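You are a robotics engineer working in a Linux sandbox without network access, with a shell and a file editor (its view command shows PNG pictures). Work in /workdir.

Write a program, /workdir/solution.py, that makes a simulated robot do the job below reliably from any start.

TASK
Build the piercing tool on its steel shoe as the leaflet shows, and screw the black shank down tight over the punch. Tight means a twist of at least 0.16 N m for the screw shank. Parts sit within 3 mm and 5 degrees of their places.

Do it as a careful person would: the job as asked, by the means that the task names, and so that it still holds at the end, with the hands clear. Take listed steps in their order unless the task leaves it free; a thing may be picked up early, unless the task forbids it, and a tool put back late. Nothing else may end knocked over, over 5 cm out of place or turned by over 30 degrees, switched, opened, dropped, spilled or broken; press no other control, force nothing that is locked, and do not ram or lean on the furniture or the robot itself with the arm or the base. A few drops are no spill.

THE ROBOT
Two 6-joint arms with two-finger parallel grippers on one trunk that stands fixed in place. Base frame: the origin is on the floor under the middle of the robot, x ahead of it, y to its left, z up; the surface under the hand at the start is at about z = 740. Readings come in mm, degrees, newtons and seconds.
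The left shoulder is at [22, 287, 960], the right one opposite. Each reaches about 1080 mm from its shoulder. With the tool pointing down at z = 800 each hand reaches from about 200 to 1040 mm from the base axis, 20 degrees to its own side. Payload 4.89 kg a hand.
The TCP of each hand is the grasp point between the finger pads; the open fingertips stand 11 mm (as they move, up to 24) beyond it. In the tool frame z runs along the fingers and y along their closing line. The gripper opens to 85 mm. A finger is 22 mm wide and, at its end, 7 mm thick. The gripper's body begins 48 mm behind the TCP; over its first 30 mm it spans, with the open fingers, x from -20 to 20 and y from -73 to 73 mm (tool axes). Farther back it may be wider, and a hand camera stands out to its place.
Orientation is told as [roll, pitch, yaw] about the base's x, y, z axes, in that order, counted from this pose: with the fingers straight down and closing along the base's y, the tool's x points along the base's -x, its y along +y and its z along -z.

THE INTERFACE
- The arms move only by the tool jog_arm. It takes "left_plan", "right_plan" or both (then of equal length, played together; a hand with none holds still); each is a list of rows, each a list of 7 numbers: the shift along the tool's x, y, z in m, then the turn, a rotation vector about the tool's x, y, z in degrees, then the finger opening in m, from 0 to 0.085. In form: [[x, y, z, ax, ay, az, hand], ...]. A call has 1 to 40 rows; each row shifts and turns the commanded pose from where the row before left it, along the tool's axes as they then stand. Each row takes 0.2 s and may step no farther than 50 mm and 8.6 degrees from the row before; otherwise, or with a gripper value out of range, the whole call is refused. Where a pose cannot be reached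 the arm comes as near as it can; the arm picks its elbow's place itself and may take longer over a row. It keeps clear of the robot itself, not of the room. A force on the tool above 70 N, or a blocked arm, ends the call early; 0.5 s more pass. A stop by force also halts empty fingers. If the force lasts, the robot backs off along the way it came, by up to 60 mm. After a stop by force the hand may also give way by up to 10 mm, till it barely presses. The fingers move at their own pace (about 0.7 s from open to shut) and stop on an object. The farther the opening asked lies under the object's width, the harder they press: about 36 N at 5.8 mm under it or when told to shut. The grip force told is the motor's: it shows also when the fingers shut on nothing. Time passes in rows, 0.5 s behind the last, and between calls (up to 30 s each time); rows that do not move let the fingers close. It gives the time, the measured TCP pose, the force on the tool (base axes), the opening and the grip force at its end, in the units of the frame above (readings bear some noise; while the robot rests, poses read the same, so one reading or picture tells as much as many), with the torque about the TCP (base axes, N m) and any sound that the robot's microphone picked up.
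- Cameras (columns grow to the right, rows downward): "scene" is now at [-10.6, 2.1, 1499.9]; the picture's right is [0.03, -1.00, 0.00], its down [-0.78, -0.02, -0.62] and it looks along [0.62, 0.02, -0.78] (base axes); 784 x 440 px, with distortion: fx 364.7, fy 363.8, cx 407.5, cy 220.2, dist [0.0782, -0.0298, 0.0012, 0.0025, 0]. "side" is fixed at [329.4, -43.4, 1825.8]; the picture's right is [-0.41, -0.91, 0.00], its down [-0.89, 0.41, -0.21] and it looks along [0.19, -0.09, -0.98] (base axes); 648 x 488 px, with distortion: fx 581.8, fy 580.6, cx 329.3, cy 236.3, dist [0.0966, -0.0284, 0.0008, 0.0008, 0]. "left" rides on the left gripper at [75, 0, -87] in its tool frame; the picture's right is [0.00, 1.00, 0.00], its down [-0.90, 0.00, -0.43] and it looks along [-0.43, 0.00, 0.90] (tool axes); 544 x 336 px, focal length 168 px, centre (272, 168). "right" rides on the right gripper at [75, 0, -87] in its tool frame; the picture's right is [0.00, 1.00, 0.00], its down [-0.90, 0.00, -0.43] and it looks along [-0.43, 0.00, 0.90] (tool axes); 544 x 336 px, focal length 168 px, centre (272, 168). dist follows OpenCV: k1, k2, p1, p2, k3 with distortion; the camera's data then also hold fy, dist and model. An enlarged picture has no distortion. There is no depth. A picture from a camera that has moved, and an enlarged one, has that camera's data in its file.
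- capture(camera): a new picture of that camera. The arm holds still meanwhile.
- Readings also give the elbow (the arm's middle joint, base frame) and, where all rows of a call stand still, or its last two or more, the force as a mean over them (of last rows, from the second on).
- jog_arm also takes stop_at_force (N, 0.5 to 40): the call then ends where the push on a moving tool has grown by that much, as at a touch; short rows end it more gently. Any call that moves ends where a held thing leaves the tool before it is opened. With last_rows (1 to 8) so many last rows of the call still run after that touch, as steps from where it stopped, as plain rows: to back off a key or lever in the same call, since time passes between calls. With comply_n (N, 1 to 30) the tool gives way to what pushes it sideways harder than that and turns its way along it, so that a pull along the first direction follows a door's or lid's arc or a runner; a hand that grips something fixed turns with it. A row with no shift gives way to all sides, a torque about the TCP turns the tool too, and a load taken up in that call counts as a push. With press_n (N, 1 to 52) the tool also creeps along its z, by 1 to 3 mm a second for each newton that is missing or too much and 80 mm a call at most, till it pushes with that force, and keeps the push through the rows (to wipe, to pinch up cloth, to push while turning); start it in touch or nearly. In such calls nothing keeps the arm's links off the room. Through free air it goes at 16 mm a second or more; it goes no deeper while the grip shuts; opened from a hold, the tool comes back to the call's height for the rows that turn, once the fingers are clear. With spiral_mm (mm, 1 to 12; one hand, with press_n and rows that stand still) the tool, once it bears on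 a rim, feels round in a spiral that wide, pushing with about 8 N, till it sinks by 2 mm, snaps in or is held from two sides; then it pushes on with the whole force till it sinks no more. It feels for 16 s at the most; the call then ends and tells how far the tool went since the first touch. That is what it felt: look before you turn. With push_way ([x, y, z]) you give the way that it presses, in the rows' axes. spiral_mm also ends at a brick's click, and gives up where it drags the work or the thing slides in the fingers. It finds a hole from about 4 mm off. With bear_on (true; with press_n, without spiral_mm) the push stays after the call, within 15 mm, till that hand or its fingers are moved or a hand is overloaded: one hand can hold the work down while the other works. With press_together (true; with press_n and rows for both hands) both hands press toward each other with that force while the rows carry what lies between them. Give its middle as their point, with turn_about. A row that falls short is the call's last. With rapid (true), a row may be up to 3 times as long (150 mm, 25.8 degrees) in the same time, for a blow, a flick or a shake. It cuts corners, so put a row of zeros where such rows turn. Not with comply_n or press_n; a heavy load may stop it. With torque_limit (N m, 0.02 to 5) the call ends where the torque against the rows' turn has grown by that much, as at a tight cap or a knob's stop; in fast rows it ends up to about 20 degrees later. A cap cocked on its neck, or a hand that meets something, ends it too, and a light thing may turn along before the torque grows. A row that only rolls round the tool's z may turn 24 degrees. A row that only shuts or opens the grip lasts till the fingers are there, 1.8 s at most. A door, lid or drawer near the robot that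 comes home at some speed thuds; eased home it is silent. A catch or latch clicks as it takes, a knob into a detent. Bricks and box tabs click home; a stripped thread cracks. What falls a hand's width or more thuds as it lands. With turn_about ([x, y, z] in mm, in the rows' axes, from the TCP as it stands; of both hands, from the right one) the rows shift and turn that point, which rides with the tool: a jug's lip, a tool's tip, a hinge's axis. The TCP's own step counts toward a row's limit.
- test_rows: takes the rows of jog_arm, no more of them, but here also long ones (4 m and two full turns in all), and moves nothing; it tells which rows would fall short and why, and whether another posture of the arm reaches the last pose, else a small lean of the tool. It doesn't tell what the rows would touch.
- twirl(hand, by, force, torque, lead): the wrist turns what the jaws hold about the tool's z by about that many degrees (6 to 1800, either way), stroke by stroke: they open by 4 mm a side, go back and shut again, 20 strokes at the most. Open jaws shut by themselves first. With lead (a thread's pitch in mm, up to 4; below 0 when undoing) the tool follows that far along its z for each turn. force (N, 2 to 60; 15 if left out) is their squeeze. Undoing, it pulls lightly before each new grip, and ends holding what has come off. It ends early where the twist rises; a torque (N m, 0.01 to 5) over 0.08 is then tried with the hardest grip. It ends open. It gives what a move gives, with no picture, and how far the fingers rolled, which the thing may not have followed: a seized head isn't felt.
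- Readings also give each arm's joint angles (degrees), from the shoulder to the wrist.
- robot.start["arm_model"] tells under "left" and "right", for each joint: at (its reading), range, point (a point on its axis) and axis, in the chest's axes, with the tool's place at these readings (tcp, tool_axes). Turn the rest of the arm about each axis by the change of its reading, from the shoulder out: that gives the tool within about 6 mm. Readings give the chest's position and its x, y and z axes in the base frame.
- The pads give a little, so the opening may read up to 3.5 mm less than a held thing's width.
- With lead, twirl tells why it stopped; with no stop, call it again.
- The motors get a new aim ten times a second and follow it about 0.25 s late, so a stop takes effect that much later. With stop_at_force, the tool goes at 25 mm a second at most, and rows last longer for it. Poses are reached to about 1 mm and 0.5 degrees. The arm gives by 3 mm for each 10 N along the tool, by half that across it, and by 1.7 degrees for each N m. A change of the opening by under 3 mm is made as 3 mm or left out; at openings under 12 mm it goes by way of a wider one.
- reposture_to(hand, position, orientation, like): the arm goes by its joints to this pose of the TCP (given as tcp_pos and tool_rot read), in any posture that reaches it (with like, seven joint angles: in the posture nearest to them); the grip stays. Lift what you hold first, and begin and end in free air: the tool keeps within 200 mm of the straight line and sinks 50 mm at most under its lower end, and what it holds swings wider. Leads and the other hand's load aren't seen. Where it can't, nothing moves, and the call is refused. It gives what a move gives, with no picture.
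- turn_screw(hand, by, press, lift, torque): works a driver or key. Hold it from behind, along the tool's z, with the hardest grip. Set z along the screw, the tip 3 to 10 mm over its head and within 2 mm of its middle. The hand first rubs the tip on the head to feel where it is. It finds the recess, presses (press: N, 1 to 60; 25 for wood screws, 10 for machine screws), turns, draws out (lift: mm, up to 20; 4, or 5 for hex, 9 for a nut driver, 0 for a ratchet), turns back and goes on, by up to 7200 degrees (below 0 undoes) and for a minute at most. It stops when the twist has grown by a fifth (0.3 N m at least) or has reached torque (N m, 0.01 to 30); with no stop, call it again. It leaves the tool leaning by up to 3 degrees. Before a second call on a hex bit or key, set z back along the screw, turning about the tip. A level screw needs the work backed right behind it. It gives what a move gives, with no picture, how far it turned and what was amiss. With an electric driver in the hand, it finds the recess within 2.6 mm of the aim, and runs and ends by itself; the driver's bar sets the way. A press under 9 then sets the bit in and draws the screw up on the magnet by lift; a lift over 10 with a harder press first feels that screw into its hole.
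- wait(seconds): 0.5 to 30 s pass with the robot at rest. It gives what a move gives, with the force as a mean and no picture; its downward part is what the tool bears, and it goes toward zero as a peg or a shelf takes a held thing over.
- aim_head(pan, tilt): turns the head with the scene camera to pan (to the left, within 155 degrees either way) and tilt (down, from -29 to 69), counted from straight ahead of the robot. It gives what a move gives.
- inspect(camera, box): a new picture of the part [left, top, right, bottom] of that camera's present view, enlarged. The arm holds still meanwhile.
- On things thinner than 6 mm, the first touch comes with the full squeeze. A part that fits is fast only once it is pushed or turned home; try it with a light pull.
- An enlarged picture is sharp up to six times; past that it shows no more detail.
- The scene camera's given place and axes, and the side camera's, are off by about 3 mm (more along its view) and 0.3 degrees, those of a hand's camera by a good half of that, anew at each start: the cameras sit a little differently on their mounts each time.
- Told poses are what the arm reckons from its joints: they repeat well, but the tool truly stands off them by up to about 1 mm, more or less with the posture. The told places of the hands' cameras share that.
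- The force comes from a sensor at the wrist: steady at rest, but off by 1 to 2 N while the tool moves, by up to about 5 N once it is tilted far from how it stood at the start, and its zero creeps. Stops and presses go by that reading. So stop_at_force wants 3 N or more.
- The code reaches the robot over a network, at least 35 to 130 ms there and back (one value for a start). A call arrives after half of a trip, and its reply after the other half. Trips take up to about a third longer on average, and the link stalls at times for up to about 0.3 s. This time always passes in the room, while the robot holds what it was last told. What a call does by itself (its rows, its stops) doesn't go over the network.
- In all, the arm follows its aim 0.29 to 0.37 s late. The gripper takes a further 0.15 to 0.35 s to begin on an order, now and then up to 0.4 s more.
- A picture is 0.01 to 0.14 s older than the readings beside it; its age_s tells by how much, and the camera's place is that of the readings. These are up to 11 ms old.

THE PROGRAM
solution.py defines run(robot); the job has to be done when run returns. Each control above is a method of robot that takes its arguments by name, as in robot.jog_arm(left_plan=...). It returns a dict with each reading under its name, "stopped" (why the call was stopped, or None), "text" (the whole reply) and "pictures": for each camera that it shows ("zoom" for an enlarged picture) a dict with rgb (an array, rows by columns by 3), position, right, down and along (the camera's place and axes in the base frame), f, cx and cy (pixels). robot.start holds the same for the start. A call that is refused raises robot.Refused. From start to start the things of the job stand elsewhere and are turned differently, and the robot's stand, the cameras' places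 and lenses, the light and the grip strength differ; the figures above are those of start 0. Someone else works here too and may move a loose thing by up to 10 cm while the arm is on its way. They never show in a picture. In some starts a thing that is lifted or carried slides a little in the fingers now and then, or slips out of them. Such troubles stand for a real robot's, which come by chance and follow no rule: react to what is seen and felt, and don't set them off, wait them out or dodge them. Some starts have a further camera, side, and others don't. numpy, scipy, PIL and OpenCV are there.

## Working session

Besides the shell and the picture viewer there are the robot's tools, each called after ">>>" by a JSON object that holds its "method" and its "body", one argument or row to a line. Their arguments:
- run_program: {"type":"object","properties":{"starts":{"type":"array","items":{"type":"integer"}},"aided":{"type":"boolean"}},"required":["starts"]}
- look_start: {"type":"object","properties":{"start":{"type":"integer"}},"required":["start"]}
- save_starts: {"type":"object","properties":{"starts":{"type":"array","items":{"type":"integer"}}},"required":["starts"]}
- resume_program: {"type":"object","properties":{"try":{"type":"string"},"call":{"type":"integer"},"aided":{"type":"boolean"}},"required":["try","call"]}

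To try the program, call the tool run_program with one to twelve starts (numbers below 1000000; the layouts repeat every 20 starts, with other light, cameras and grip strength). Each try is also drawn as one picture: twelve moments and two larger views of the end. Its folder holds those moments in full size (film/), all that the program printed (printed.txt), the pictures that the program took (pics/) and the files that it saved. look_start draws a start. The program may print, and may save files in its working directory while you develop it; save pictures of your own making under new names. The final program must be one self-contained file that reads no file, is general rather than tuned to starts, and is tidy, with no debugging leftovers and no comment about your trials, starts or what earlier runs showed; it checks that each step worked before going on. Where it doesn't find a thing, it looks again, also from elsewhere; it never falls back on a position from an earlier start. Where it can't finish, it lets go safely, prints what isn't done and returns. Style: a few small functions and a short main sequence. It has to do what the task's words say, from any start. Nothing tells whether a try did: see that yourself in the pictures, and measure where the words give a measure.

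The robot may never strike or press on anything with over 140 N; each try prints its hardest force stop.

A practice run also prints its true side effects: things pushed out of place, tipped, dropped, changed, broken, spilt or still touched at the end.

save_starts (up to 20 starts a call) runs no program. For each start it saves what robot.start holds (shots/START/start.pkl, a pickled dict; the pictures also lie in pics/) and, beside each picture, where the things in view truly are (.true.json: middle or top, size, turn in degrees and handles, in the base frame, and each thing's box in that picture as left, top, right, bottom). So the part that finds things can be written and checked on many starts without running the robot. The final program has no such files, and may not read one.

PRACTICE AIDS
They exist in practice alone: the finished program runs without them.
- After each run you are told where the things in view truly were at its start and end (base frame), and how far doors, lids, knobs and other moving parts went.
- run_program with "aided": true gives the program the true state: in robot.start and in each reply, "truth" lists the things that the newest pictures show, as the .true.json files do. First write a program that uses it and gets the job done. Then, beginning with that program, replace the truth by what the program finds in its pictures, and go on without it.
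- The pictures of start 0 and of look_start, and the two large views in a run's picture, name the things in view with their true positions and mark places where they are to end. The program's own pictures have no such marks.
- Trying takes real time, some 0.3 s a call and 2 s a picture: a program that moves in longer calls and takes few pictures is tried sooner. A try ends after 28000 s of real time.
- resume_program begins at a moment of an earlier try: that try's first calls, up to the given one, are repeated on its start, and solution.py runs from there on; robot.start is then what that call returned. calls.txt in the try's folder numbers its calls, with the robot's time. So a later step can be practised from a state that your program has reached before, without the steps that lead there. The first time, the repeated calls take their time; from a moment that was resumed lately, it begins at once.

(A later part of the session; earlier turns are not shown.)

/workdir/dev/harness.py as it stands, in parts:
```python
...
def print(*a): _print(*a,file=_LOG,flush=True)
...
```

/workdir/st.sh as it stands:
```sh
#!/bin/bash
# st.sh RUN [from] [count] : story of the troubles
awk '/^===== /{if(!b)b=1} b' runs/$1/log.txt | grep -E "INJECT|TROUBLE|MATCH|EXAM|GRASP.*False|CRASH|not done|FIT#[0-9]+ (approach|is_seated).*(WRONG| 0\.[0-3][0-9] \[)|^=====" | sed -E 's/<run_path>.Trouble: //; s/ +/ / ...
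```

```bash
cd /workdir && cat src/e_work.py dev/harness.py
```

```text
# ---------------------------------------------------------------- handling

def plan_seat(bench, grasp, seat):
    """The turn of a part in its seat that suits the hand, or None if it cannot go there with this grasp."""
    goals = [seat.T @ pose(yaw=yaw) for yaw in range(0, 360, 180 if seat.shape.flat else 15) if grasp.is_direct]
    return bench.choose(goals, [goal @ inv(grasp.held) for goal in goals], grasp.width + 12, .1, seat.entry + 25)


def plan_grasp(bench, part, seat):
    """The best grasp in reach, or None; if there is one, a grasp that can take the part straight to its seat."""
    found = []
    for least, spare in ((3, 14), (1, 7), (.1, 7)):
        for group in filter(None, grasps(part, bench.floor)):
            gap = group[0].width + spare
            if grasp := bench.choose(group, [grasp.hand for grasp in group], gap, least, but=part):
                grasp.gap = gap
                found.append(grasp)
                if not grasp.is_direct:
                    return found[0]
                if plan_seat(bench, grasp, seat) is not None:
                    return grasp
    return found[0] if found else None


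def approach(bench, part, seat):
    """Brings the open hand before a part and looks at it closely; gives the grasp."""
    arm = bench.arm
    turn = 4 if part.shape.flat else 10 if 30 < tilt(part.T) < 150 else 0
    for _ in range(3):
        grasp = plan_grasp(bench, part, seat)
        if not grasp:
            raise Trouble(f"the {part.kind} cannot be gripped")
        arm.gap = grasp.gap
        bench.travel(grasp.before(50))
        seen, score = fit([arm.look_at(part, 14)], grasp.part, (9, 9, 0, turn, 0, 0))
        bench.loose.remove(part)
        if score < .27:
            raise Trouble(f"the {part.kind} is not where it was seen")
        grasp.hand = seen.T @ inv(grasp.held)
        if norm(seen.mid - part.mid) < 4:
            break
        bench.loose.append(part := seen)
    else:
        raise Trouble(f"the {part.kind} does not lie still")
    return grasp


def grip(bench, grasp):
    arm = bench.arm
    arm.move(grasp.before(28))
    if not arm.move(grasp.hand, step=4, stop_at_force=6):
        raise Trouble(f"the fingers met something at the {grasp.part.kind}")
    arm.fingers(0)
    if abs(arm.width - grasp.width) > 3.5:
        arm.fingers(grasp.gap)
        raise Trouble(f"the fingers did not close on the {grasp.part.kind}")
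    x, _, z, _, pitch, _ = numbers(inv(arm.T) @ grasp.hand)
    grasp.held = pose(x, 0, z, 0, pitch) @ grasp.held


def pick(bench, part, seat):
    arm, grasp = bench.arm, approach(bench, part, seat)
    grip(bench, grasp)
    if part.kind == "shank" and norm(part.mid - seat.mid) < 9:
        arm.twirl(-1, torque=.6)
        arm.fingers(0)
    bench.grasp = grasp
    arm.move(raised(arm.T, 30), step=10)
    check_grip(bench)


def check_grip(bench):
    if bench.arm.width < 4:
        raise Trouble(f"the {bench.grasp.part.kind} has slipped out of the fingers")


def bring(bench, goal, height):
    """Carries the held part to that height over its goal, allowing for how it has slid in the fingers."""
    arm, grasp = bench.arm, bench.grasp
    bench.travel(raised(goal, height + 20) @ inv(grasp.held))
    check_grip(bench)
    part = Thing(grasp.part.kind, arm.T @ grasp.held)
    seen, score = fit([arm.look_at(part)], part, (0, 1.5, 7.5, 0, 6, 0), arm.T @ pose(z=-18), stiff=.03)
    if score > .3:
        grasp.held = inv(arm.T) @ seen.T
    arm.move(raised(goal, height) @ inv(grasp.held), step=5, stop_at_force=8)
    centre(bench, goal)


def centre(bench, goal):
    for _ in range(3):
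        miss = (goal - bench.arm.T @ bench.grasp.held)[:2, 3]
        if norm(miss) > .6:
            bench.arm.move(pose(*miss * .8) @ bench.arm.T)
    check_grip(bench)


def lower(bench, goal, force):
    """Lowers the held part until it bears on something; gives its height over the goal."""
    def height():
        return (bench.arm.T @ bench.grasp.held - goal)[2, 3]

    if height() > -2:
        bench.arm.move(raised(bench.arm.T, -height() - 3), step=2, stop_at_force=force)
    check_grip(bench)
    return height()


def release(bench, back):
    arm, bench.grasp = bench.arm, None
    arm.fingers(min(85, arm.width + 12))
    arm.move(arm.T @ pose(z=back), step=12)


def set_down(bench):
    """Puts the held part on a free place of the table, upright if the grasp allows it."""
    arm, grasp = bench.arm, bench.grasp
    resting = grasp.part.shape.resting(pose(yaw=90 * arm.sign) @ grasp.rest)
    points = bench.points()[:, :2]
    spots = sorted(itertools.product(range(380, 600, 30), np.arange(-90, 330, 30) * arm.sign),
                   key=lambda spot: norm(spot - arm.T[:2, 3]) / 100 - min(120, norm(points - spot, axis=1).min()))
    for goal in (pose(*spot, TABLE) @ resting for spot in spots):
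        if bench.choose([True], [goal @ inv(grasp.held)], 60, 10):
            bring(bench, goal, 8)
            lower(bench, goal, 4)
            release(bench, 50)
            return bench.loose.append(Thing(grasp.part.kind, goal))
    raise Trouble("there is no free place on the table")


def drag(bench, part):
    """Draws a part that cannot be gripped towards open ground, with the shut fingers pressed on it."""
    arm, hull, others = bench.arm, part.hull(), KDTree(bench.points(but=part)[:, :2])
    way = max((pose(yaw=yaw)[:3, 0] for yaw in range(0, 360, 15)),
              key=lambda way: sum(others.query((hull + way * far)[:, :2])[0].min() for far in (15, 30, 60)))
    top = hull[norm((hull - part.mid)[:, :2], axis=1) < 25, 2].max() + fingertips(0)
    hands = [pose(*part.mid[:2] + aside, top, yaw) for aside in grid(6, 6, step=6) for yaw in range(-150, 180, 30)]
    hand = bench.choose(hands, hands, 0, .5, but=part)
    if hand is None:
        raise Trouble(f"the {part.kind} is out of reach")
    arm.gap = 0
    bench.travel(raised(hand, 25))
    bench.loose.remove(part)
    arm.move(raised(hand, -8), step=2, stop_at_force=5)
    arm.move(pose(*way * 60) @ arm.T, step=5, press_n=14)
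    arm.move(raised(arm.T, 30), step=10)


def insert(bench, goal, entry):
    """Lowers the held part into its seat, feeling for the way in where it catches."""
    arm = bench.arm
    bring(bench, goal, entry + 5)
    for attempt in range(7):
        if lower(bench, goal, 6) < 5.5 or lower(bench, goal, 8) < 5.5:
            return
        if attempt % 2:
            arm.move(raised(arm.T, 3))
            centre(bench, goal)
        elif attempt < 6:
            arm.feel()
    arm.move(raised(arm.T, (goal - arm.T @ bench.grasp.held)[2, 3] + entry + 10), step=8)
    raise Trouble(f"the {bench.grasp.part.kind} does not go in")


def screw_down(bench, goal, entry):
    insert(bench, raised(goal, THREAD), entry - THREAD)
    bench.grasp = None
    if "rose to the torque" not in bench.arm.twirl(1, torque=.25):
        raise Trouble("the shank does not get tight")


def is_seated(bench, part):
    """Looks from where the hand is and, in doubt, from two more sides."""
    for yaw in (None, 0, 50):
        if yaw is not None:
            bench.travel(pose(*part.mid[:2], 925, yaw))
        seen, score = fit([bench.arm.look_at(part)], part, (1.5, 1.5, 6, 0, 0, 0), stiff=.03)
        if score > .35:
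            return abs(seen.mid[2] - part.mid[2]) < 3.5
    return False


# ---------------------------------------------------------------- the job

THREAD = 6.4  # how far the shank sinks as it is screwed down
# kind, its foot's place on the shoe, the height at which it begins to enter, and that of the hole's rim
STEPS = [
    ("pin", pose(31, -26, 11), 25, 25),
    ("button", pose(0, 0, 15), 25, 25),
    ("pillar", pose(0, -55, 5), 25, 25),
    ("pillar", pose(0, 55, 5), 25, 25),
    ("stripper", pose(0, 0, 39, 90), 118, 0),
    ("spring", pose(0, -55, 51), 118, 0),
    ("spring", pose(0, 55, 51), 118, 0),
    ("plate", pose(0, 0, 83, 90), 118, 0),
    ("bush", pose(0, -55, 84), 118, 97),
    ("bush", pose(0, 55, 84), 118, 97),
    ("punch", pose(0, 0, 43), 105, 104),
    ("shank", pose(0, 0, 97), 117, 0),
]


def begin(bench):
    for arm in bench.arms:
        if arm is not bench.arm:
            arm.move(arm.home)
    bench.robot.aim_head(pan=0, tilt=52)
    find_shoe(bench)
    take_stock(bench)
    return True


def build_in(bench, kind, place, entry, rim):
    """Takes a part to its seat, or one move nearer to that; tells whether it is seated."""
    seat = Thing(kind, bench.fixed[0].T @ place, TABLE + rim)
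    seat.entry = entry - place[2, 3]
    part = find(bench, seat)
    for arm in bench.nearest(part.mid, seat.mid):
        bench.use(arm)
        if plan_grasp(bench, part, seat):
            break
    else:
        bench.use(bench.nearest(part.mid)[0])
        return drag(bench, part)
    seat.T = arm.shoe @ place
    pick(bench, part, seat)
    goal = plan_seat(bench, bench.grasp, seat)
    if goal is None:
        return set_down(bench)
    (screw_down if kind == "shank" else insert)(bench, goal, seat.entry)
    release(bench, part.shape.depth + 18)
    if not is_seated(bench, seat.at(goal)):
        raise Trouble(f"the {kind} is not in its seat")
    bench.fixed.append(seat.at(goal))
    return True


def square_up(bench):
    """Tightening may twist the plate within the play of the pillars; tells whether it is square, or turns it back."""
    arm, ends = bench.arm, []
    bushes = [Thing(kind, arm.shoe @ place, TABLE + rim) for kind, place, _, rim in STEPS if kind == "bush"]
    bench.travel(arm.shoe @ pose(z=180))
    for bush in bushes:
        seen, score = fit([arm.look_at(bush)], bush, (4.5, 4.5, 0, 0, 0, 0))
        if score < .3:
            raise Trouble("a bush is not to be seen in the plate")
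        ends.append(seen.mid)
    if all(norm(end - bush.mid) < 1.8 for end, bush in zip(ends, bushes)):
        return True
    square = arm.shoe @ pose(0, 0, 83, 90 * arm.sign)
    twisted = pose(*np.mean(ends, 0)[:2], square[2, 3], bearing((ends[1] - ends[0]) * arm.sign))
    grasp = Grasp(Thing("plate", twisted), bench.floor, (0, 0, 6))
    arm.gap = grasp.gap = grasp.width + 14
    bench.travel(grasp.before(70))
    grip(bench, grasp)
    arm.move(square @ inv(grasp.held), step=1)
    release(bench, 60)
    return False


def recover(bench):
    """Puts down what the hand still holds, or draws the empty hand back."""
    arm = bench.arm
    if bench.grasp and arm.jog([]) and arm.width > 4:
        try:
            return set_down(bench)
        except Trouble as trouble:
            print(trouble)
            arm.move(raised(arm.T, TABLE - arm.T[2, 3]), step=5, stop_at_force=4)
            release(bench, 0)
    bench.grasp = None
    if arm and arm.T[2, 3] < 950:
        arm.move(arm.T @ pose(z=40), step=10)


def persist(bench, action, *details):
    for _ in range(10):
        try:
            if action(bench, *details):
                return True
        except (Trouble, bench.robot.Refused) as trouble:
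            print(trouble)
            recover(bench)
    return False


def run(robot):
    bench, steps = Bench(robot), list(STEPS)
    if persist(bench, begin):
        while steps and persist(bench, build_in, *steps[0]):
            steps.pop(0)
    if steps:
        print("not done:", ", ".join(step[0] for step in steps))
    elif not persist(bench, square_up):
        print("not done: setting the plate square")
    bench.use(None)


# ================================================================ practice harness (not part of the final file)
import pickle as _pk, time as _time, traceback as _tb
np.set_printoptions(suppress=True, linewidth=200)
_LOG=open('log.txt','w'); _print=print
def print(*a): _print(*a,file=_LOG,flush=True)
_NAMES={'stop pin':'pin','die button':'button','guide pillar':'pillar','stripper plate':'stripper','die spring':'spring','punch plate':'plate','guide bush':'bush','piercing punch':'punch','screw shank':'shank','die shoe':'shoe','pillar block':'block','leaflet':'leaflet'}
class _S: n=0; truth=[]; bench=None; drops={}; rng=None; maps=0; last=None; saved=0
def _who(skip=2):
    return '>'.join(f.name for f in _tb.extract_stack()[:-skip] if f.name not in ('run','_run0','persist','<genexpr>','<listcomp>','<module>','jog','call','<lambda>','_wrap','build_in') and 'solution' in f.filename)[-40:]
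class _Robot:
    def __init__(s,r): s.r=r; s.start=r.start; s.Refused=r.Refused
    def __getattr__(s,name):
        def call(**kw):
            side=next((k[:-5] for k in kw if k.endswith('_plan')),kw.get('hand'))
            b=_S.bench
            if name=='jog_arm' and b and b.grasp and _S.drops.get(b.grasp.part.kind,0)>0 and _who().endswith(_DROP_IN) and len(kw[side+'_plan'])>3:
                _S.drops[b.grasp.part.kind]-=1
                rows=kw[side+'_plan']; k=int(_S.rng.integers(0,len(rows)-1))
                rows=[list(r) for r in rows[:k+4]]
                for r in rows[k:]: r[6]=min(.085,(b.arm.width+7)/1000)
                print(f'INJECT drop {b.grasp.part.kind} row {k}/{len(kw[side+"_plan"])}')
                s.r.jog_arm(**{side+'_plan':rows}); _S.n+=2
                rep=dict(s.r.jog_arm(**{side+'_plan':[[0]*7]})); rep['stopped']='injected drop'
            else:
                rep=getattr(s.r,name)(**kw); _S.n+=1
            if name in('capture','inspect') and 'truth' in rep: _S.truth=(_S.truth+list(rep['truth']))[-130:]; _S.last=rep['truth']
            if side and name!='test_rows':
                st=(rep['stopped'] or '').replace('the force on the tool changed','force').replace('stopped in row ','STOP')[:70]
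                print(f"   #{_S.n} {side[0]} t={rep['clock']:.0f} {_who()} p={rep[side+'_tcp_pos']} r={rep[side+'_tool_rot']} F={rep[side+'_wrist_force']} w={rep[side+'_grip_width']} {st}")
            return rep
        return call
def _err(t,truth):
    c=[(np.array(x['centre'])-[0,0,4*(t.kind=='plate')]-t.mid,x['tilt']) for x in truth or [] if _NAMES.get(x['name'])==t.kind]
    if not c: return ''
    e,tl=min(c,key=lambda p:norm(p[0])); return f'err={e.round(1)} tilt={tl}'+(' WRONG' if norm(e)>6 and t.kind!='leaflet' else '')
def _draw(view,things,name):
    im=np.ascontiguousarray(view.rgb[:,:,::-1])
    for t in things:
        for u,v in view.pixels(carry(t.T,t.edges(view)[:,:3])):
            if 0<=u<im.shape[1]-1 and 0<=v<im.shape[0]-1: im[int(round(v)),int(round(u))]=(0,0,255)
    cv2.imwrite(name,im[::-1,::-1] if isinstance(view,Map) else im,[cv2.IMWRITE_JPEG_QUALITY,92])
_fit=fit
def _dv(v): return dict(rgb=cv2.imencode('.png',v.rgb)[1],f=v.f,centre=v.centre,axes=v.axes,eye=v.eye)
def fit(views,thing,span,pivot=None,stiff=0.0):
    t,sc=_fit(views,thing,span,pivot,stiff); view=views[0]
    who=_who().split('>')[-1]
    if who=='measure': _S.views=views; _S.fits.append((sc,t))
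    elif not isinstance(view,Map):
        print(f'  FIT#{_S.n} {who} {t.kind} {sc:.2f} {t.T[:3,3].round(1)} tilt {tilt(t.T):.0f} yaw {bearing(t.T[:,0]):.1f} moved={(t.mid-thing.mid).round(1)} {_err(t,_S.last)}')
        _draw(view,[t],f'fit{_S.n:04d}_{who}_{t.kind}.jpg')
        if _SAVE: _pk.dump(dict(views=[_dv(v) for v in views],kind=t.kind,T0=thing.T,T=t.T,rim=t.rim,span=span,pivot=pivot,truth=_S.last,hand=_S.bench.arm.T,who=who),open(f'fit{_S.n:04d}.pkl','wb'))
    return t,sc
def _known(b): return dict(fixed=[(t.kind,t.T,t.rim) for t in b.fixed],loose=[(t.kind,t.T,t.rim) for t in b.loose])
_examine=examine
def examine(bench,guess,eye):
    t0=_time.process_time(); _S.wide=[]; part=_examine(bench,guess,eye); print(f'  examine took {_time.process_time()-t0:.0f} s')
    _pk.dump(dict(maps=_S.wide,guess=(guess.kind,guess.T,guess.rim),eye=eye,truth=_S.truth,**_known(bench)),open(f'wide{_S.n:04d}.pkl','wb'))
    return part
_measure=measure
def measure(bench,likely):
    _S.fits=[]; part=_measure(bench,likely); sc,t=max(_S.fits,key=lambda p:p[0]); t=part or t
    print(f'  EXAM#{_S.n} {t.kind} {"YES" if part else "no"} {sc:.2f} {t.mid.round().astype(int)} tilt {tilt(t.T):.0f} {_err(t,_S.truth).replace("WRONG","WRONG"*bool(part))}',' '.join(f'{s:.2f}@{tilt(x.T):.0f}' for s,x in _S.fits))
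    for i,v in enumerate(_S.views): _draw(v,[t],f'exam{_S.n:04d}_{i}.jpg')
    _pk.dump(dict(views=[_dv(v) for v in _S.views],likely=[(t.kind,t.T,t.rim) for t in likely],truth=_S.truth,**_known(bench)),open(f'exam{_S.n:04d}.pkl','wb'))
    return part
_guesses=guesses
def guesses(bench,chart,kind,seat=None):
    t0=_time.process_time(); got=_guesses(bench,chart,kind,seat); out=apart([x for x,_ in got],15,3); sc=dict((id(x),s) for x,s in got)
    print('  MATCH' if seat else '  STOCK',kind,' | '.join(f'{sc[id(x)]:.2f} {x.mid.round().astype(int)} {tilt(x.T):.0f}' for x in out),_err(out[0],_S.truth) if out else 'NONE',f'({_time.process_time()-t0:.0f} s)')
    return got
_Map0=Map.__init__
def _mapinit(s,views,low,high):
    _Map0(s,views,low,high); b=_S.bench
    if 'examine' in _who(): return _S.wide.append(dict(views=[_dv(v) for v in views],low=low,high=high,truth=[]))
    name=f'map{_S.n:04d}'; print(f' MAP#{_S.n}',low,high,'missing',dict(b.missing()))
    if b.fixed or _SAVE: _pk.dump(dict(views=[_dv(v) for v in views],low=low,high=high,offset=b.offset,truth=_S.truth,**_known(b)),open(name+'.pkl','wb'))
    _draw(s,b.fixed+b.loose,name+'.jpg')
Map.__init__=_mapinit
_survey=survey
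def survey(bench,seat):
    _S.truth=[]; _survey(bench,seat); print(' SURVEYED; missing',dict(bench.missing()))
_grip=grip
def grip(bench,g):
    print(f'  GRASP {g.part.kind} tilt {tilt(g.part.T):.0f} hand {numbers(g.hand).round().astype(int)} rest {tilt(g.rest):.0f} width {g.width:.0f} direct {g.is_direct} gap {g.gap:.0f}'); _grip(bench,g)
_Bench0=Bench.__init__
def _benchinit(s,robot): _Bench0(s,robot); _S.bench=s
Bench.__init__=_benchinit
_build=build_in
def build_in(bench,kind,*a):
    if getattr(_S,'skip',0): _S.skip-=1; return True
    print(f'===== {kind} #{_S.n}')
    _pk.dump(dict(offset=bench.offset,arms=[(a.fix,a.shoe,a.gap) for a in bench.arms],arm=bench.arm and bench.arm.side,**_known(bench)),open(f'state{_S.n:04d}.pkl','wb'))
    if not _S.saved: _S.saved=1; _pk.dump(dict(rgb=cv2.imencode('.png',bench.first_map.rgb)[1],open=np.packbits(bench.first_map.open),shape=bench.first_map.open.shape),open('first.pkl','wb'))
    return _build(bench,kind,*a)
_begin=begin
def begin(bench):
    if not _RESUME: return _begin(bench)
    d=_pk.load(open(f'/workdir/runs/{_RESUME[0]}/state{_RESUME[1]:04d}.pkl','rb')); f=_pk.load(open(f'/workdir/runs/{_RESUME[0]}/first.pkl','rb')); _S.n=_RESUME[1]
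    bench.offset=d['offset']; bench.fixed=[Thing(*k) for k in d['fixed']]; bench.loose=[Thing(*k) for k in d['loose']]
    for a,v in zip(bench.arms,d['arms']):
        a.fix,a.shoe,a.gap=v
        if a.side==d['arm']: bench.arm=a
    class F: rgb=cv2.imdecode(f['rgb'],1); open=np.unpackbits(f['open'])[:f['shape'][0]*f['shape'][1]].reshape(f['shape'])
    bench.first_map=F; return True
_recover=recover
def recover(bench):
    print('TROUBLE',_tb.format_exc().strip().split('\n')[-1]); _recover(bench)
_run0=run
def run(robot):
    if _RESUME:
        d=_pk.load(open(f'/workdir/runs/{_RESUME[0]}/state{_RESUME[1]:04d}.pkl','rb')); _S.skip=len(d['fixed'])-2
        s0=_pk.load(open('/workdir/shots/0/start.pkl','rb'))
        for k in ('arm_model','chest position'): robot.start.setdefault(k,s0[k])
    _S.rng=np.random.default_rng(_SEED if _RESUME else _SEED+int(np.sum(robot.start['pictures']['scene']['rgb']))); 
    _S.drops={k:1 for k in _S.rng.permutation(_DROP_KINDS)[:_DROPS]} if _DROPS else {}
    try: _run0(_Robot(robot))
    except Exception: print('CRASH',_tb.format_exc())
    print('END', _S.n)
    _print(sum('TROUBLE' in l for l in open('log.txt')),'troubles;',[l.strip() for l in open('log.txt') if l.startswith(('not done','CRASH'))])
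```

```bash
cd /workdir && echo ---43; ./st.sh 018_start43 1 90; ls runs/018_start43 | head -20
```

```text
---43
===== pin #41
 MATCH shank 0.23 [493 132 758] 90 | 0.21 [398 267 758] 141 | 0.14 [489 144 757] 102 err=[ 0.9 0.2 -1. ] tilt=102 (32 s)
 MATCH shank 0.39 [484 128 758] 141 | 0.37 [475 133 758] 51 | 0.36 [391 267 758] 154 err=[10.4 4. -1. ] tilt=102 WRONG (66 s)
 EXAM#76 shank YES 0.53 [495 132 758] tilt 102 err=[-1.4 0.2 -0.7] tilt=102 0.28@86 0.37@103 0.53@102 0.06@17 0.11@86 0.08@94 0.13@79 0.12@95
INJECT drop pin row 13/15
TROUBLE the arm was stopped on its way
===== pin #92
 MATCH pin 0.61 [616 49 766] 0 | 0.28 [615 49 781] 0 | 0.17 [632 50 758] 45 err=[-0.3 -0.2 0. ] tilt=0 (4 s)
 EXAM#120 pin YES 0.86 [617 49 766] tilt 0 err=[-0.6 0.1 -0.2] tilt=0 0.86@0 0.56@18 0.71@4 0.33@24 0.51@16 0.26@17 0.72@5 0.36@21 0.19@39
===== pillar #162
INJECT drop pillar row 2/17
TROUBLE the arm was stopped on its way
===== pillar #177
 MATCH pillar 0.45 [802 261 758] 48 | 0.33 [847 224 758] 90 | 0.29 [692 225 802] 0 err=[-104.3 4.5 44. ] tilt=0 WRONG (31 s)
 EXAM#205 pillar no 0.09 [794 243 769] tilt 75 err=[-95.5 23.3 33.4] tilt=0 0.07@78 0.05@91 -0.00@84 0.06@94 0.09@75 0.08@73 0.07@87 0.09@74
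 EXAM#223 pillar no 0.10 [861 221 753] tilt 78 err=[-167.5 4.5 49. ] tilt=0 0.10@78 0.04@58 -0.01@69 0.00@80 0.10@86 0.00@80 0.03@14 -0.01@49
 MATCH pillar 0.41 [692 158 758] 83 | 0.34 [670 235 758] 76 | 0.34 [305 487 758] 69 err=[ 0.6 66.5 44. ] tilt=0 WRONG (58 s)
 EXAM#251 pillar no 0.05 [609 150 831] tilt 48 err=[ 84.4 74.8 -29. ] tilt=0 -0.08@65 -0.01@69 -0.05@85 -0.01@62 -0.06@44 0.05@48 -0.03@59 0.00@66
 EXAM#269 pillar no 0.03 [671 227 755] tilt 93 err=[21.7 -1.6 47.1] tilt=0 0.03@93 -0.02@84 -0.02@54 0.01@89 -0.05@50 -0.07@75 -0.02@65 -0.07@80
 MATCH pillar 0.76 [694 226 802] 0 | 0.25 [640 38 758] 83 | 0.21 [676 89 758] 21 err=[-1.4 -0.5 -0.5] tilt=0 (12 s)
 EXAM#290 pillar YES 0.70 [694 225 803] tilt 0 err=[-0.8 -0.4 -0.6] tilt=0 0.70@0 0.48@4 0.62@0 0.39@1 0.59@0 0.62@0 0.35@11 0.12@69 0.10@92
===== stripper #336
TROUBLE the stripper has slipped out of the fingers
===== stripper #351
 MATCH stripper 0.82 [542 256 746] 0 | 0.80 [533 252 758] 0 | 0.59 [542 256 758] 90 err=[-0.9 1.7 0. ] tilt=0 (38 s)
 EXAM#379 stripper YES 0.86 [541 258 746] tilt 0 err=[-0.2 0.4 0.2] tilt=0 0.86@0 0.56@28 0.54@27 0.54@151 0.84@2 0.22@90 0.29@16 0.10@87
===== plate #447
INJECT drop plate row 13/17
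TROUBLE the arm was stopped on its way
===== plate #465
 MATCH plate 0.45 [558 57 758] 135 | 0.36 [648 214 758] 132 | 0.33 [587 -36 758] 65 err=[ 29.5 2.5 107. ] tilt=0 WRONG (120 s)
 EXAM#493 plate no 0.07 [571 62 770] tilt 83 err=[17.4 -2.9 95.4] tilt=0 0.00@89 0.07@83 -0.05@100 0.02@93 0.03@94 0.02@86 -0.01@100 -0.05@109
 EXAM#511 plate no 0.03 [667 232 766] tilt 90 err=[ -78.8 -173.3 99. ] tilt=0 -0.04@85 -0.01@90 -0.02@111 -0.00@78 0.03@90 -0.01@99 0.01@81 -0.01@101
 MATCH plate 0.47 [558 56 758] 45 | 0.32 [ 876 -212 758] 90 | 0.31 [ 881 -214 758] 90 err=[ 30.4 2.5 107. ] tilt=0 WRONG (171 s)
 EXAM#541 plate no 0.09 [ 895 -213 752] tilt 102 err=[-306.8 272.3 113.1] tilt=0 0.06@94 -0.08@90 0.09@102 0.00@93 0.01@95 0.01@75 0.02@81 -0.01@103
 EXAM#561 plate YES 0.78 [589 59 865] tilt 0 err=[-0.7 0.1 0.2] tilt=0 0.78@0 0.66@179 -0.09@89 0.16@44 0.25@137 0.04@84 0.16@136 0.01@92
===== punch #632
INJECT drop punch row 1/11
TROUBLE the arm was stopped on its way
===== punch #650
 MATCH punch 0.32 [666 254 758] 74 | 0.25 [605 394 758] 42 | 0.15 [468 133 758] 148 err=[ -33.2 -131.7 15. ] tilt=92 WRONG (44 s)
 EXAM#678 punch no 0.21 [686 242 760] tilt 67 err=[ -53.5 -120.1 12.6] tilt=92 0.18@67 0.20@67 0.16@68 0.11@73 0.21@67 0.12@64 0.08@69 0.12@78
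 MATCH punch 0.35 [666 253 758] 74 | 0.34 [848 609 758] 64 | 0.30 [ 285 -334 758] 64 err=[ -32.8 -131.3 15. ] tilt=92 WRONG (74 s)
 EXAM#706 punch no -0.01 [819 606 794] tilt 44 err=[-186.5 -484.1 -21.1] tilt=92 -0.04@38 -0.08@134 -0.06@136 -0.03@150 -0.05@142 -0.03@164 -0.03@128 -0.01@44
 EXAM#726 punch no 0.02 [ 270 -312 766] tilt 149 err=[363.1 433.6 7.4] tilt=92 0.01@148 0.02@149 0.02@155 -0.01@155 0.01@142 0.00@165 -0.01@135 -0.01@113
 MATCH punch 0.47 [697 227 783] 0 | 0.37 [597 3 758] 11 | 0.33 [593 9 758] 169 err=[ -64. -105.2 -10. ] tilt=92 WRONG (11 s)
 EXAM#749 punch no 0.26 [708 242 752] tilt 58 err=[ -75.1 -120.4 21.3] tilt=92 0.10@97 0.26@58 0.19@67 0.09@111 0.22@107 0.22@66 0.16@100 0.22@103
 EXAM#767 punch no 0.11 [604 -11 775] tilt 129 err=[ 29.4 133. -1.8] tilt=92 0.04@75 0.11@129 0.06@79 -0.11@117 -0.04@87 -0.09@95 0.04@174 -0.13@102
 MATCH punch 0.47 [629 -30 758] 32 | 0.29 [650 -26 758] 64 | 0.25 [584 73 841] 0 err=[ 4.4 152. 15. ] tilt=92 WRONG (12 s)
 EXAM#788 punch no 0.06 [577 -19 835] tilt 13 err=[ 55.5 141.2 -61.5] tilt=92 0.03@78 0.04@143 0.01@8 0.06@148 0.06@166 0.06@13 0.03@22 0.04@67
 EXAM#806 punch no 0.07 [611 -2 794] tilt 156 err=[ 22.4 124.3 -21.4] tilt=92 0.02@63 -0.02@151 0.07@60 -0.02@82 -0.01@137 0.02@13 0.07@156 0.02@176
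 MATCH punch 0.44 [945 326 758] 116 | 0.41 [931 291 758] 32 | 0.39 [938 292 758] 159 err=[-311.7 -203.9 15. ] tilt=92 WRONG (12 s)
TROUBLE the arm was stopped on its way
===== punch #819
 MATCH punch 0.47 [924 430 758] 74 | 0.43 [908 425 758] 74 | 0.41 [916 427 758] 106 err=[-290.5 -307.6 15. ] tilt=92 WRONG (72 s)
 EXAM#847 punch no 0.13 [888 423 770] tilt 150 err=[-254.6 -301.3 3.2] tilt=92 0.12@100 0.07@74 0.05@85 0.04@81 0.11@84 0.13@150 0.07@100 0.09@64
 EXAM#865 punch no 0.13 [625 429 785] tilt 100 err=[ 7.6 -307.2 -11.8] tilt=92 0.11@85 0.04@100 0.10@100 0.06@143 0.12@99 0.10@89 0.08@99 0.13@100
 MATCH punch 0.37 [666 254 758] 74 | 0.35 [847 609 758] 64 | 0.32 [ 285 -335 758] 64 err=[ -32.8 -131.7 15. ] tilt=92 WRONG (75 s)
 EXAM#893 punch no 0.13 [682 265 750] tilt 66 err=[ -48.5 -143.5 23.5] tilt=92 0.13@66 0.11@74 0.11@80 0.03@68 0.09@85 0.04@78 -0.02@74 0.05@80
 EXAM#911 punch no 0.01 [817 606 791] tilt 46 err=[-184.4 -484.1 -17.6] tilt=92 -0.02@141 -0.02@136 -0.00@157 0.01@46 -0.00@65 -0.01@46 -0.02@63 0.00@35
 MATCH punch 0.48 [697 227 783] 0 | 0.39 [597 8 758] 159 | 0.36 [597 22 758] 32 err=[ -64. -105.2 -10. ] tilt=92 WRONG (9 s)
 EXAM#932 punch no 0.28 [708 242 754] tilt 59 err=[ -75.2 -120.5 18.7] tilt=92 0.21@66 0.11@104 0.28@59 0.11@81 0.05@97 0.19@71 0.17@68 0.10@108
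 EXAM#950 punch no 0.07 [601 -5 740] tilt 97 err=[ 32.3 127.4 32.5] tilt=92 0.02@151 0.01@127 -0.03@150 0.05@174 -0.04@93 0.07@97 -0.09@135 0.07@106
 MATCH punch 0.40 [631 -33 758] 32 | 0.37 [615 0 758] 159 | 0.36 [655 -11 758] 42 err=[ 2.5 155.2 15. ] tilt=92 WRONG (18 s)
 EXAM#971 punch no 0.07 [613 -19 767] tilt 147 err=[ 19.7 141.2 5.6] tilt=92 -0.03@84 0.07@147 0.05@150 0.01@73 0.06@84 0.05@77 -0.00@83 0.05@82
 EXAM#989 punch no 0.11 [601 -18 791] tilt 78 err=[ 32.4 139.8 -17.9] tilt=92 -0.08@101 0.11@78 -0.00@91 0.04@140 0.08@171 0.05@156 0.05@26 0.04@84
 MATCH punch 0.43 [945 320 758] 116 | 0.37 [756 432 758] 95 | 0.37 [625 433 758] 95 err=[-311.6 -197.7 15. ] tilt=92 WRONG (15 s)
 EXAM#1010 punch no 0.02 [944 324 779] tilt 113 err=[-311.2 -202.2 -6.3] tilt=92 -0.02@50 -0.01@53 0.00@105 -0.00@111 0.01@68 0.02@113 0.00@113 -0.02@90
 EXAM#1028 punch no 0.13 [761 430 782] tilt 99 err=[-128.5 -308.4 -8.5] tilt=92 0.13@99 0.11@99 0.09@99 0.09@99 0.05@99 0.04@83 0.01@78 0.10@142
 MATCH punch 0.47 [630 287 758] 32 | 0.43 [644 320 758] 116 | 0.40 [616 319 758] 159 err=[ 3. -164.6 15. ] tilt=92 WRONG (15 s)
 EXAM#1049 punch no 0.03 [652 281 773] tilt 120 err=[ -19.3 -159.2 -0. ] tilt=92 0.01@87 0.03@120 -0.02@89 0.02@92 -0.01@126 -0.04@90 0.00@135 -0.09@79
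 EXAM#1067 punch no 0.04 [649 299 765] tilt 80 err=[ -15.8 -176.5 8.1] tilt=92 0.04@80 0.01@130 0.00@31 0.01@27 0.01@68 -0.02@76 -0.00@73 -0.00@73
 MATCH punch 0.40 [ 911 -247 758] 32 | 0.34 [ 918 -200 758] 53 | 0.31 [ 932 -200 758] 116 err=[-278.2 368.8 15. ] tilt=92 WRONG (15 s)
 EXAM#1093 punch no 0.05 [ 935 -229 763] tilt 60 err=[-301.5 351.2 10. ] tilt=92 0.05@60 0.04@71 -0.01@80 0.02@30 0.02@61 0.00@83 0.00@67 0.01@142
 EXAM#1115 punch no 0.07 [ 855 -236 873] tilt 168 err=[-221.9 357.6 -100.4] tilt=92 0.06@59 0.02@79 0.06@127 0.07@168 0.02@37 0.00@37 -0.06@57 0.06@157
 MATCH punch 0.41 [ 648 -233 758] 116 | 0.37 [ 647 -248 758] 116 | 0.32 [ 614 -248 758] 148 err=[-14.9 355.1 15. ] tilt=92 WRONG (12 s)
 EXAM#1136 punch no 0.07 [ 645 -236 757] tilt 123 err=[-12. 358.1 16.1] tilt=92 0.06@23 0.01@32 0.06@147 0.07@123 0.02@22 0.00@16 0.03@15 0.01@51
 EXAM#1154 punch no 0.07 [ 606 -251 740] tilt 89 err=[ 27. 372.8 32.8] tilt=92 0.05@158 0.03@118 0.07@89 0.01@41 0.07@84 0.03@167 0.05@24 0.06@157
TROUBLE the punch is not to be seen
===== punch #1155
 MATCH punch 0.31 [ 959 -280 758] 95 | 0.23 [670 255 758] 74 | 0.21 [469 126 758] 148 err=[-325.8 401.7 15. ] tilt=92 WRONG (29 s)
TROUBLE the arm was stopped on its way
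===== punch #1176
 MATCH punch 0.34 [666 254 758] 74 | 0.29 [ 958 -280 758] 95 | 0.19 [ 903 -252 758] 127 err=[ -33.2 -131.5 15. ] tilt=92 WRONG (42 s)
 EXAM#1204 punch no 0.19 [683 262 757] tilt 67 err=[ -49.8 -140.2 16. ] tilt=92 0.16@68 0.19@67 0.13@61 0.07@68 0.00@75 -0.00@76 0.02@80 0.00@98
TROUBLE the arm was stopped on its way
===== punch #1217
 MATCH punch 0.35 [666 254 758] 74 | 0.35 [ 963 -281 758] 106 | 0.29 [ 933 -251 758] 53 err=[ -33.2 -131.6 15. ] tilt=92 WRONG (35 s)
 EXAM#1245 punch no 0.18 [684 242 763] tilt 72 err=[ -51.1 -120.4 10. ] tilt=92 0.15@67 0.17@67 0.13@70 0.16@69 0.05@78 0.18@72 0.09@54 0.02@76
TROUBLE the arm was stopped on its way
calls.txt
exam0076.pkl
exam0076_0.jpg
exam0076_1.jpg
exam0076_2.jpg
exam0120.pkl
exam0120_0.jpg
exam0120_1.jpg
exam0120_2.jpg
exam0205.pkl
exam0205_0.jpg
exam0205_1.jpg
exam0205_2.jpg
exam0223.pkl
exam0223_0.jpg
exam0223_1.jpg
exam0223_2.jpg
exam0251.pkl
exam0251_0.jpg
exam0251_1.jpg
```

```bash
cd /workdir && grep -nE "STOP|force" runs/018_start43/log.txt | grep -v "lower\|grip" | cut -c1-260 | head -30; ls runs/018_start43/*.png runs/018_start43/film 2>/dev/null; cat runs/018_start43/printed.txt | head
```

```text
207:   #347 l t=697 pick>move p=[540.4, 256.9, 795.9] r=[-0.3, 0.1, -69.1] F=[0.6, -0.2, 0.1] w=24.4 STOP5 (left hand): the held thing left the tool; the commanded pose is
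487:   #819 l t=1840 mine>examine>measure>measure>travel>move p=[944.3, 318.0, 1024.8] r=[-7.5, 1.9, 101.3] F=[-8.3, -1.2, 4.7] w=0.0 STOP4 (left hand): the force on the tool passed its limit at 130 N (th
491:   #820 l t=1841 find>survey>survey>head_map>use>move p=[937.5, 309.9, 1011.0] r=[-9.0, 1.8, 100.2] F=[-4.2, -2.0, 5.6] w=0.0 STOP1 (left hand): the force on the tool passed its limit at 90 N (the
666:   #1175 r t=2819 mine>examine>measure>measure>travel>move p=[938.9, -267.7, 936.5] r=[-5.2, 0.2, 98.8] F=[-0.6, -0.3, -1.0] w=39.6 STOP3 (right hand): the force on the tool passed its limit at 87 N (th
688:   #1216 r t=2945 mine>examine>measure>measure>travel>move p=[934.8, -270.0, 938.8] r=[-2.1, 0.3, 99.7] F=[-6.4, 0.1, 2.6] w=42.8 STOP3 (right hand): the force on the tool passed its limit at 90 N (th
708:   #1249 r t=3046 vey>examine>examine>hand_map>travel>move p=[934.7, -273.5, 958.7] r=[1.9, 0.4, -99.9] F=[-12.0, -1.2, -2.1] w=42.1 STOP5 (right hand): the force on the tool passed its limit at 70 N (th
709:   #1252 r t=3048 vey>examine>examine>hand_map>travel>move p=[941.1, -269.6, 1012.3] r=[8.9, 1.8, -97.3] F=[-3.9, 0.5, 17.2] w=42.1 STOP3 (right hand): the force on the tool passed its limit at 125 N (t
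713:   #1253 r t=3048 find>survey>survey>head_map>use>move p=[936.3, -264.0, 992.1] r=[7.1, 1.2, -96.9] F=[-2.6, 0.4, 2.3] w=36.1 STOP1 (right hand): the force on the tool passed its limit at 104 N (t
841:   #1519 r t=3787 mine>examine>measure>measure>travel>move p=[934.0, -270.7, 937.6] r=[-1.6, 0.4, 99.5] F=[-1.0, 0.9, -0.2] w=43.2 STOP3 (right hand): the force on the tool passed its limit at 106 N (t
984:   #1807 r t=4554 mine>examine>measure>measure>travel>move p=[943.7, -233.1, 1005.9] r=[-9.0, -1.0, 91.6] F=[0.9, -1.4, -2.8] w=43.2 STOP5 (right hand): the force on the tool passed its limit at 145 N (t
993:   #1819 r t=4598 vey>examine>examine>hand_map>travel>move p=[934.1, -272.7, 953.1] r=[1.7, 0.5, -99.8] F=[-1.1, -0.8, -0.4] w=43.2 STOP6 (right hand): the force on the tool passed its limit at 70 N (th
994:   #1822 r t=4600 vey>examine>examine>hand_map>travel>move p=[938.4, -266.6, 986.0] r=[4.2, 1.8, -99.1] F=[-3.9, 3.3, -9.8] w=36.1 STOP3 (right hand): the force on the tool passed its limit at 119 N (t
998:   #1823 r t=4601 find>survey>survey>head_map>use>move p=[937.9, -262.9, 986.4] r=[7.0, 1.9, -98.4] F=[-2.8, 0.9, 1.9] w=40.0 STOP1 (right hand): the force on the tool passed its limit at 70 N (th
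1018:   #1869 r t=4725 mine>examine>measure>measure>travel>move p=[931.7, -266.5, 938.9] r=[2.2, 0.2, -99.9] F=[-2.9, 0.8, 1.2] w=42.1 STOP20 (right hand): the force on the tool passed its limit at 76 N (t
runs/018_start43/film.png

runs/018_start43/film:
00_0s.png
01_981s.png
02_1841s.png
03_2087s.png
04_2827s.png
05_3049s.png
06_3366s.png
07_3790s.png
08_4347s.png
09_4560s.png
10_4601s.png
11_4733s.png
14 troubles; ['not done: punch, shank']
```

View /workdir/runs/018_start43/film.png

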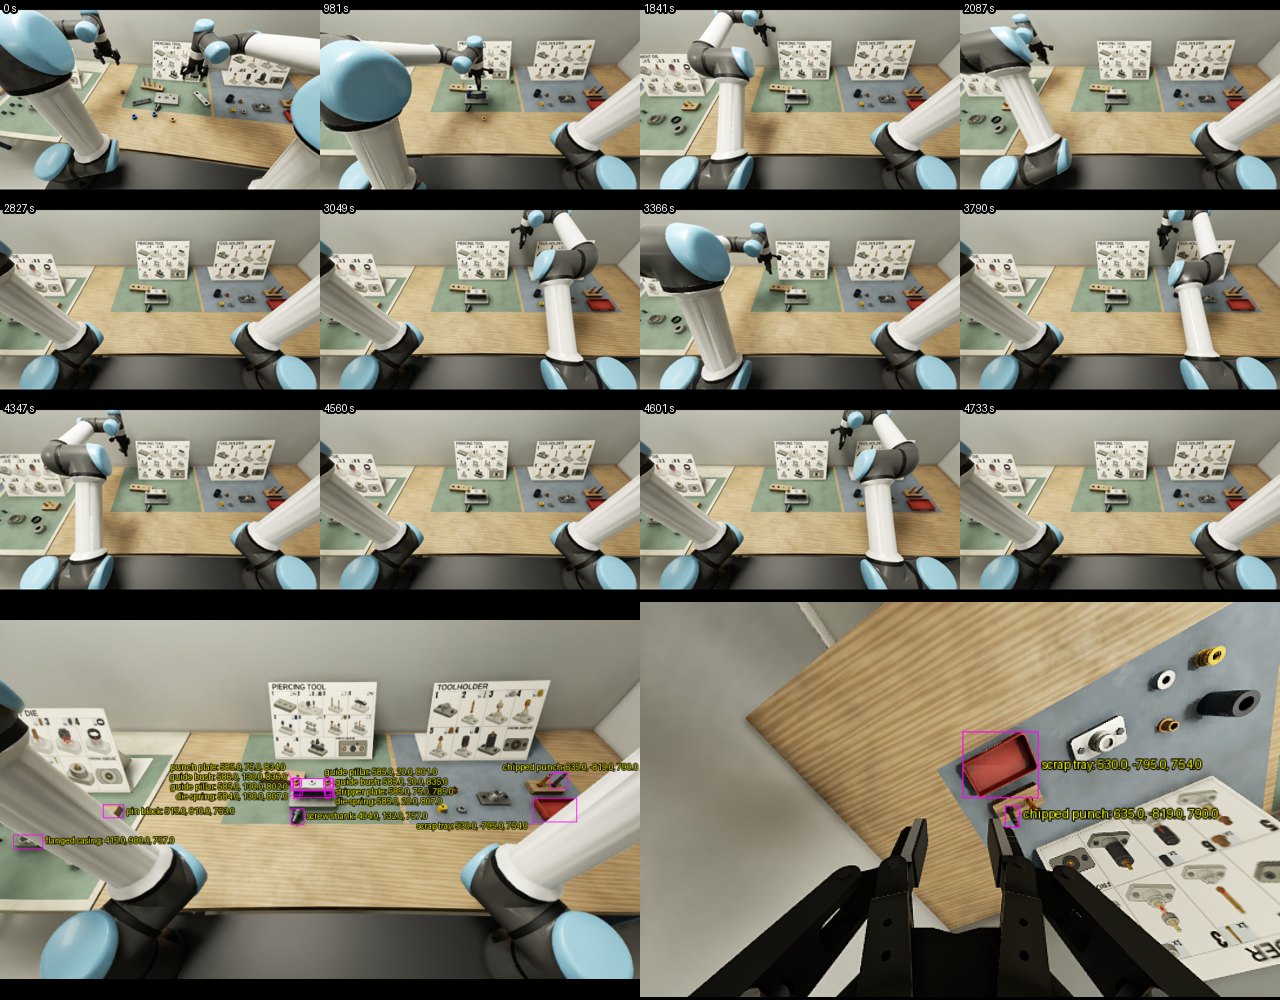

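```bash
cd /workdir && grep -E "MAP#" runs/018_start43/log.txt | sed -n 1,30p; cat mont.py; cat dev/vlib.py
```

```text
 MAP#11 (280, -560) (960, 600) missing {'block': 1, 'plate': 1, 'stripper': 1, 'shank': 1, 'spring': 2, 'bush': 2, 'button': 1, 'pillar': 2, 'punch': 1, 'pin': 1}
 MAP#41 (280, -560) (960, 600) missing {'block': 1, 'plate': 1, 'stripper': 1, 'shank': 1, 'spring': 2, 'bush': 2, 'button': 1, 'pillar': 2, 'punch': 1, 'pin': 1}
 MAP#49 (280, -560) (960, 600) missing {'shank': 1}
 MAP#57 (280, -560) (960, 600) missing {'shank': 1}
 MAP#101 (280, -560) (960, 600) missing {'pin': 1}
 MAP#186 (280, -560) (960, 600) missing {'pillar': 1}
 MAP#232 (280, -560) (960, 600) missing {'pillar': 1}
 MAP#272 [ 560. -200.] [960. 200.] missing {'pillar': 1}
 MAP#360 (280, -560) (960, 600) missing {'stripper': 1}
 MAP#474 (280, -560) (960, 600) missing {'plate': 1}
 MAP#520 (280, -560) (960, 600) missing {'plate': 1}
 MAP#659 (280, -560) (960, 600) missing {'punch': 1}
 MAP#687 (280, -560) (960, 600) missing {'punch': 1}
 MAP#731 [ 560. -200.] [960. 200.] missing {'punch': 1}
 MAP#770 [ 260. -200.] [660. 200.] missing {'punch': 1}
 MAP#809 [560. 120.] [960. 520.] missing {'punch': 1}
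 MAP#828 (280, -560) (960, 600) missing {'punch': 1}
 MAP#874 (280, -560) (960, 600) missing {'punch': 1}
 MAP#914 [ 560. -200.] [960. 200.] missing {'punch': 1}
 MAP#953 [ 260. -200.] [660. 200.] missing {'punch': 1}
 MAP#992 [560. 120.] [960. 520.] missing {'punch': 1}
 MAP#1031 [260. 120.] [660. 520.] missing {'punch': 1}
 MAP#1072 [ 560. -520.] [ 960. -120.] missing {'punch': 1}
 MAP#1118 [ 260. -520.] [ 660. -120.] missing {'punch': 1}
 MAP#1164 (280, -560) (960, 600) missing {'punch': 1}
 MAP#1185 (280, -560) (960, 600) missing {'punch': 1}
 MAP#1226 (280, -560) (960, 600) missing {'punch': 1}
 MAP#1261 (280, -560) (960, 600) missing {'punch': 1}
 MAP#1307 (280, -560) (960, 600) missing {'punch': 1}
 MAP#1351 [ 560. -200.] [960. 200.] missing {'punch': 1}
import sys, cv2, numpy as np
out, cols = sys.argv[1], int(sys.argv[2])
ims=[cv2.imread(f) for f in sys.argv[3:]]
h=max(i.shape[0] for i in ims); w=max(i.shape[1] for i in ims)
ims=[cv2.copyMakeBorder(i,0,h-i.shape[0],0,w-i.shape[1],0) for i in ims]
for i,f in zip(ims,sys.argv[3:]): cv2.putText(i,f.split('/')[-1][:-4],(3,14),0,.5,(0,0,255),1)
while len(ims)%cols: ims.append(np.zeros_like(ims[0]))
cv2.imwrite(out,np.vstack([np.hstack(ims[i:i+cols]) for i in range(0,len(ims),cols)]))
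import sys,glob,pickle,time,os
for f in ('a_shapes','b_vision','c_arm','d_cell','f_find','e_work'): exec(open(f'/workdir/src/{f}.py').read())
np.set_printoptions(suppress=True,linewidth=200)
NAMES={'stop pin':'pin','die button':'button','guide pillar':'pillar','stripper plate':'stripper','die spring':'spring','punch plate':'plate','guide bush':'bush','piercing punch':'punch','screw shank':'shank','die shoe':'shoe','pillar block':'block','leaflet':'leaflet'}
def loadlook(f):
    d=pickle.load(open(f,'rb')); d['pic']['rgb']=cv2.imdecode(d['pic']['rgb'],1); return d
def mkview(d):
    v=View(dict(rgb=cv2.imdecode(d['rgb'],1),f=d['f'],cx=d['centre'][0]+.5,cy=d['centre'][1]+.5,right=d['axes'][:,0],down=d['axes'][:,1],along=d['axes'][:,2],position=d['eye'])); return v
def loadmap(f):
    d=pickle.load(open(f,'rb'))
    if 'pics' in d:
        m=Map([View(p) for p in d['pics']],(280,-560),(960,600)); d['fixed']=d['loose']=[]
    else:
        m=Map([mkview(v) for v in d['views']],d['low'],d['high'])
        if len(d['views'])>1: m.eye+=d['offset']
    d['truth']=list({(t['name'],tuple(t['centre'])):t for t in d['truth']}.values())
    return m,d
def mkbench(d):
    b=Bench.__new__(Bench); b.fixed=[Thing(*k) for k in d['fixed']]; b.loose=[Thing(*k) for k in d['loose']]; return b
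def err(t,truth):
    c=[(np.array(x['centre'])-[0,0,4*(t.kind=='plate')]-t.mid,x['tilt']) for x in truth if NAMES.get(x['name'])==t.kind]
    if not c: return '?'
    e,tl=min(c,key=lambda p:norm(p[0])); return f'{norm(e):.0f}'
def draw(view,things):
    im=np.ascontiguousarray(view.rgb[:,:,::-1])
    for t in things:
        for u,v in view.pixels(carry(t.T,t.edges(view)[:,:3])):
            if 0<=u<im.shape[1]-1 and 0<=v<im.shape[0]-1: im[int(round(v)),int(round(u))]=(0,0,255)
    return im
```

```bash
cd /workdir && python3 mont.py /tmp/m.png 2 runs/018_start43/map0731.jpg runs/018_start43/map0809.jpg; python3 -c "
import cv2
a=cv2.imread('/workdir/runs/018_start43/map0659.jpg');print(a.shape);cv2.imwrite('/tmp/m2.png',a[150:950,150:1450])"
```

```text
(1130, 1560, 3)
```

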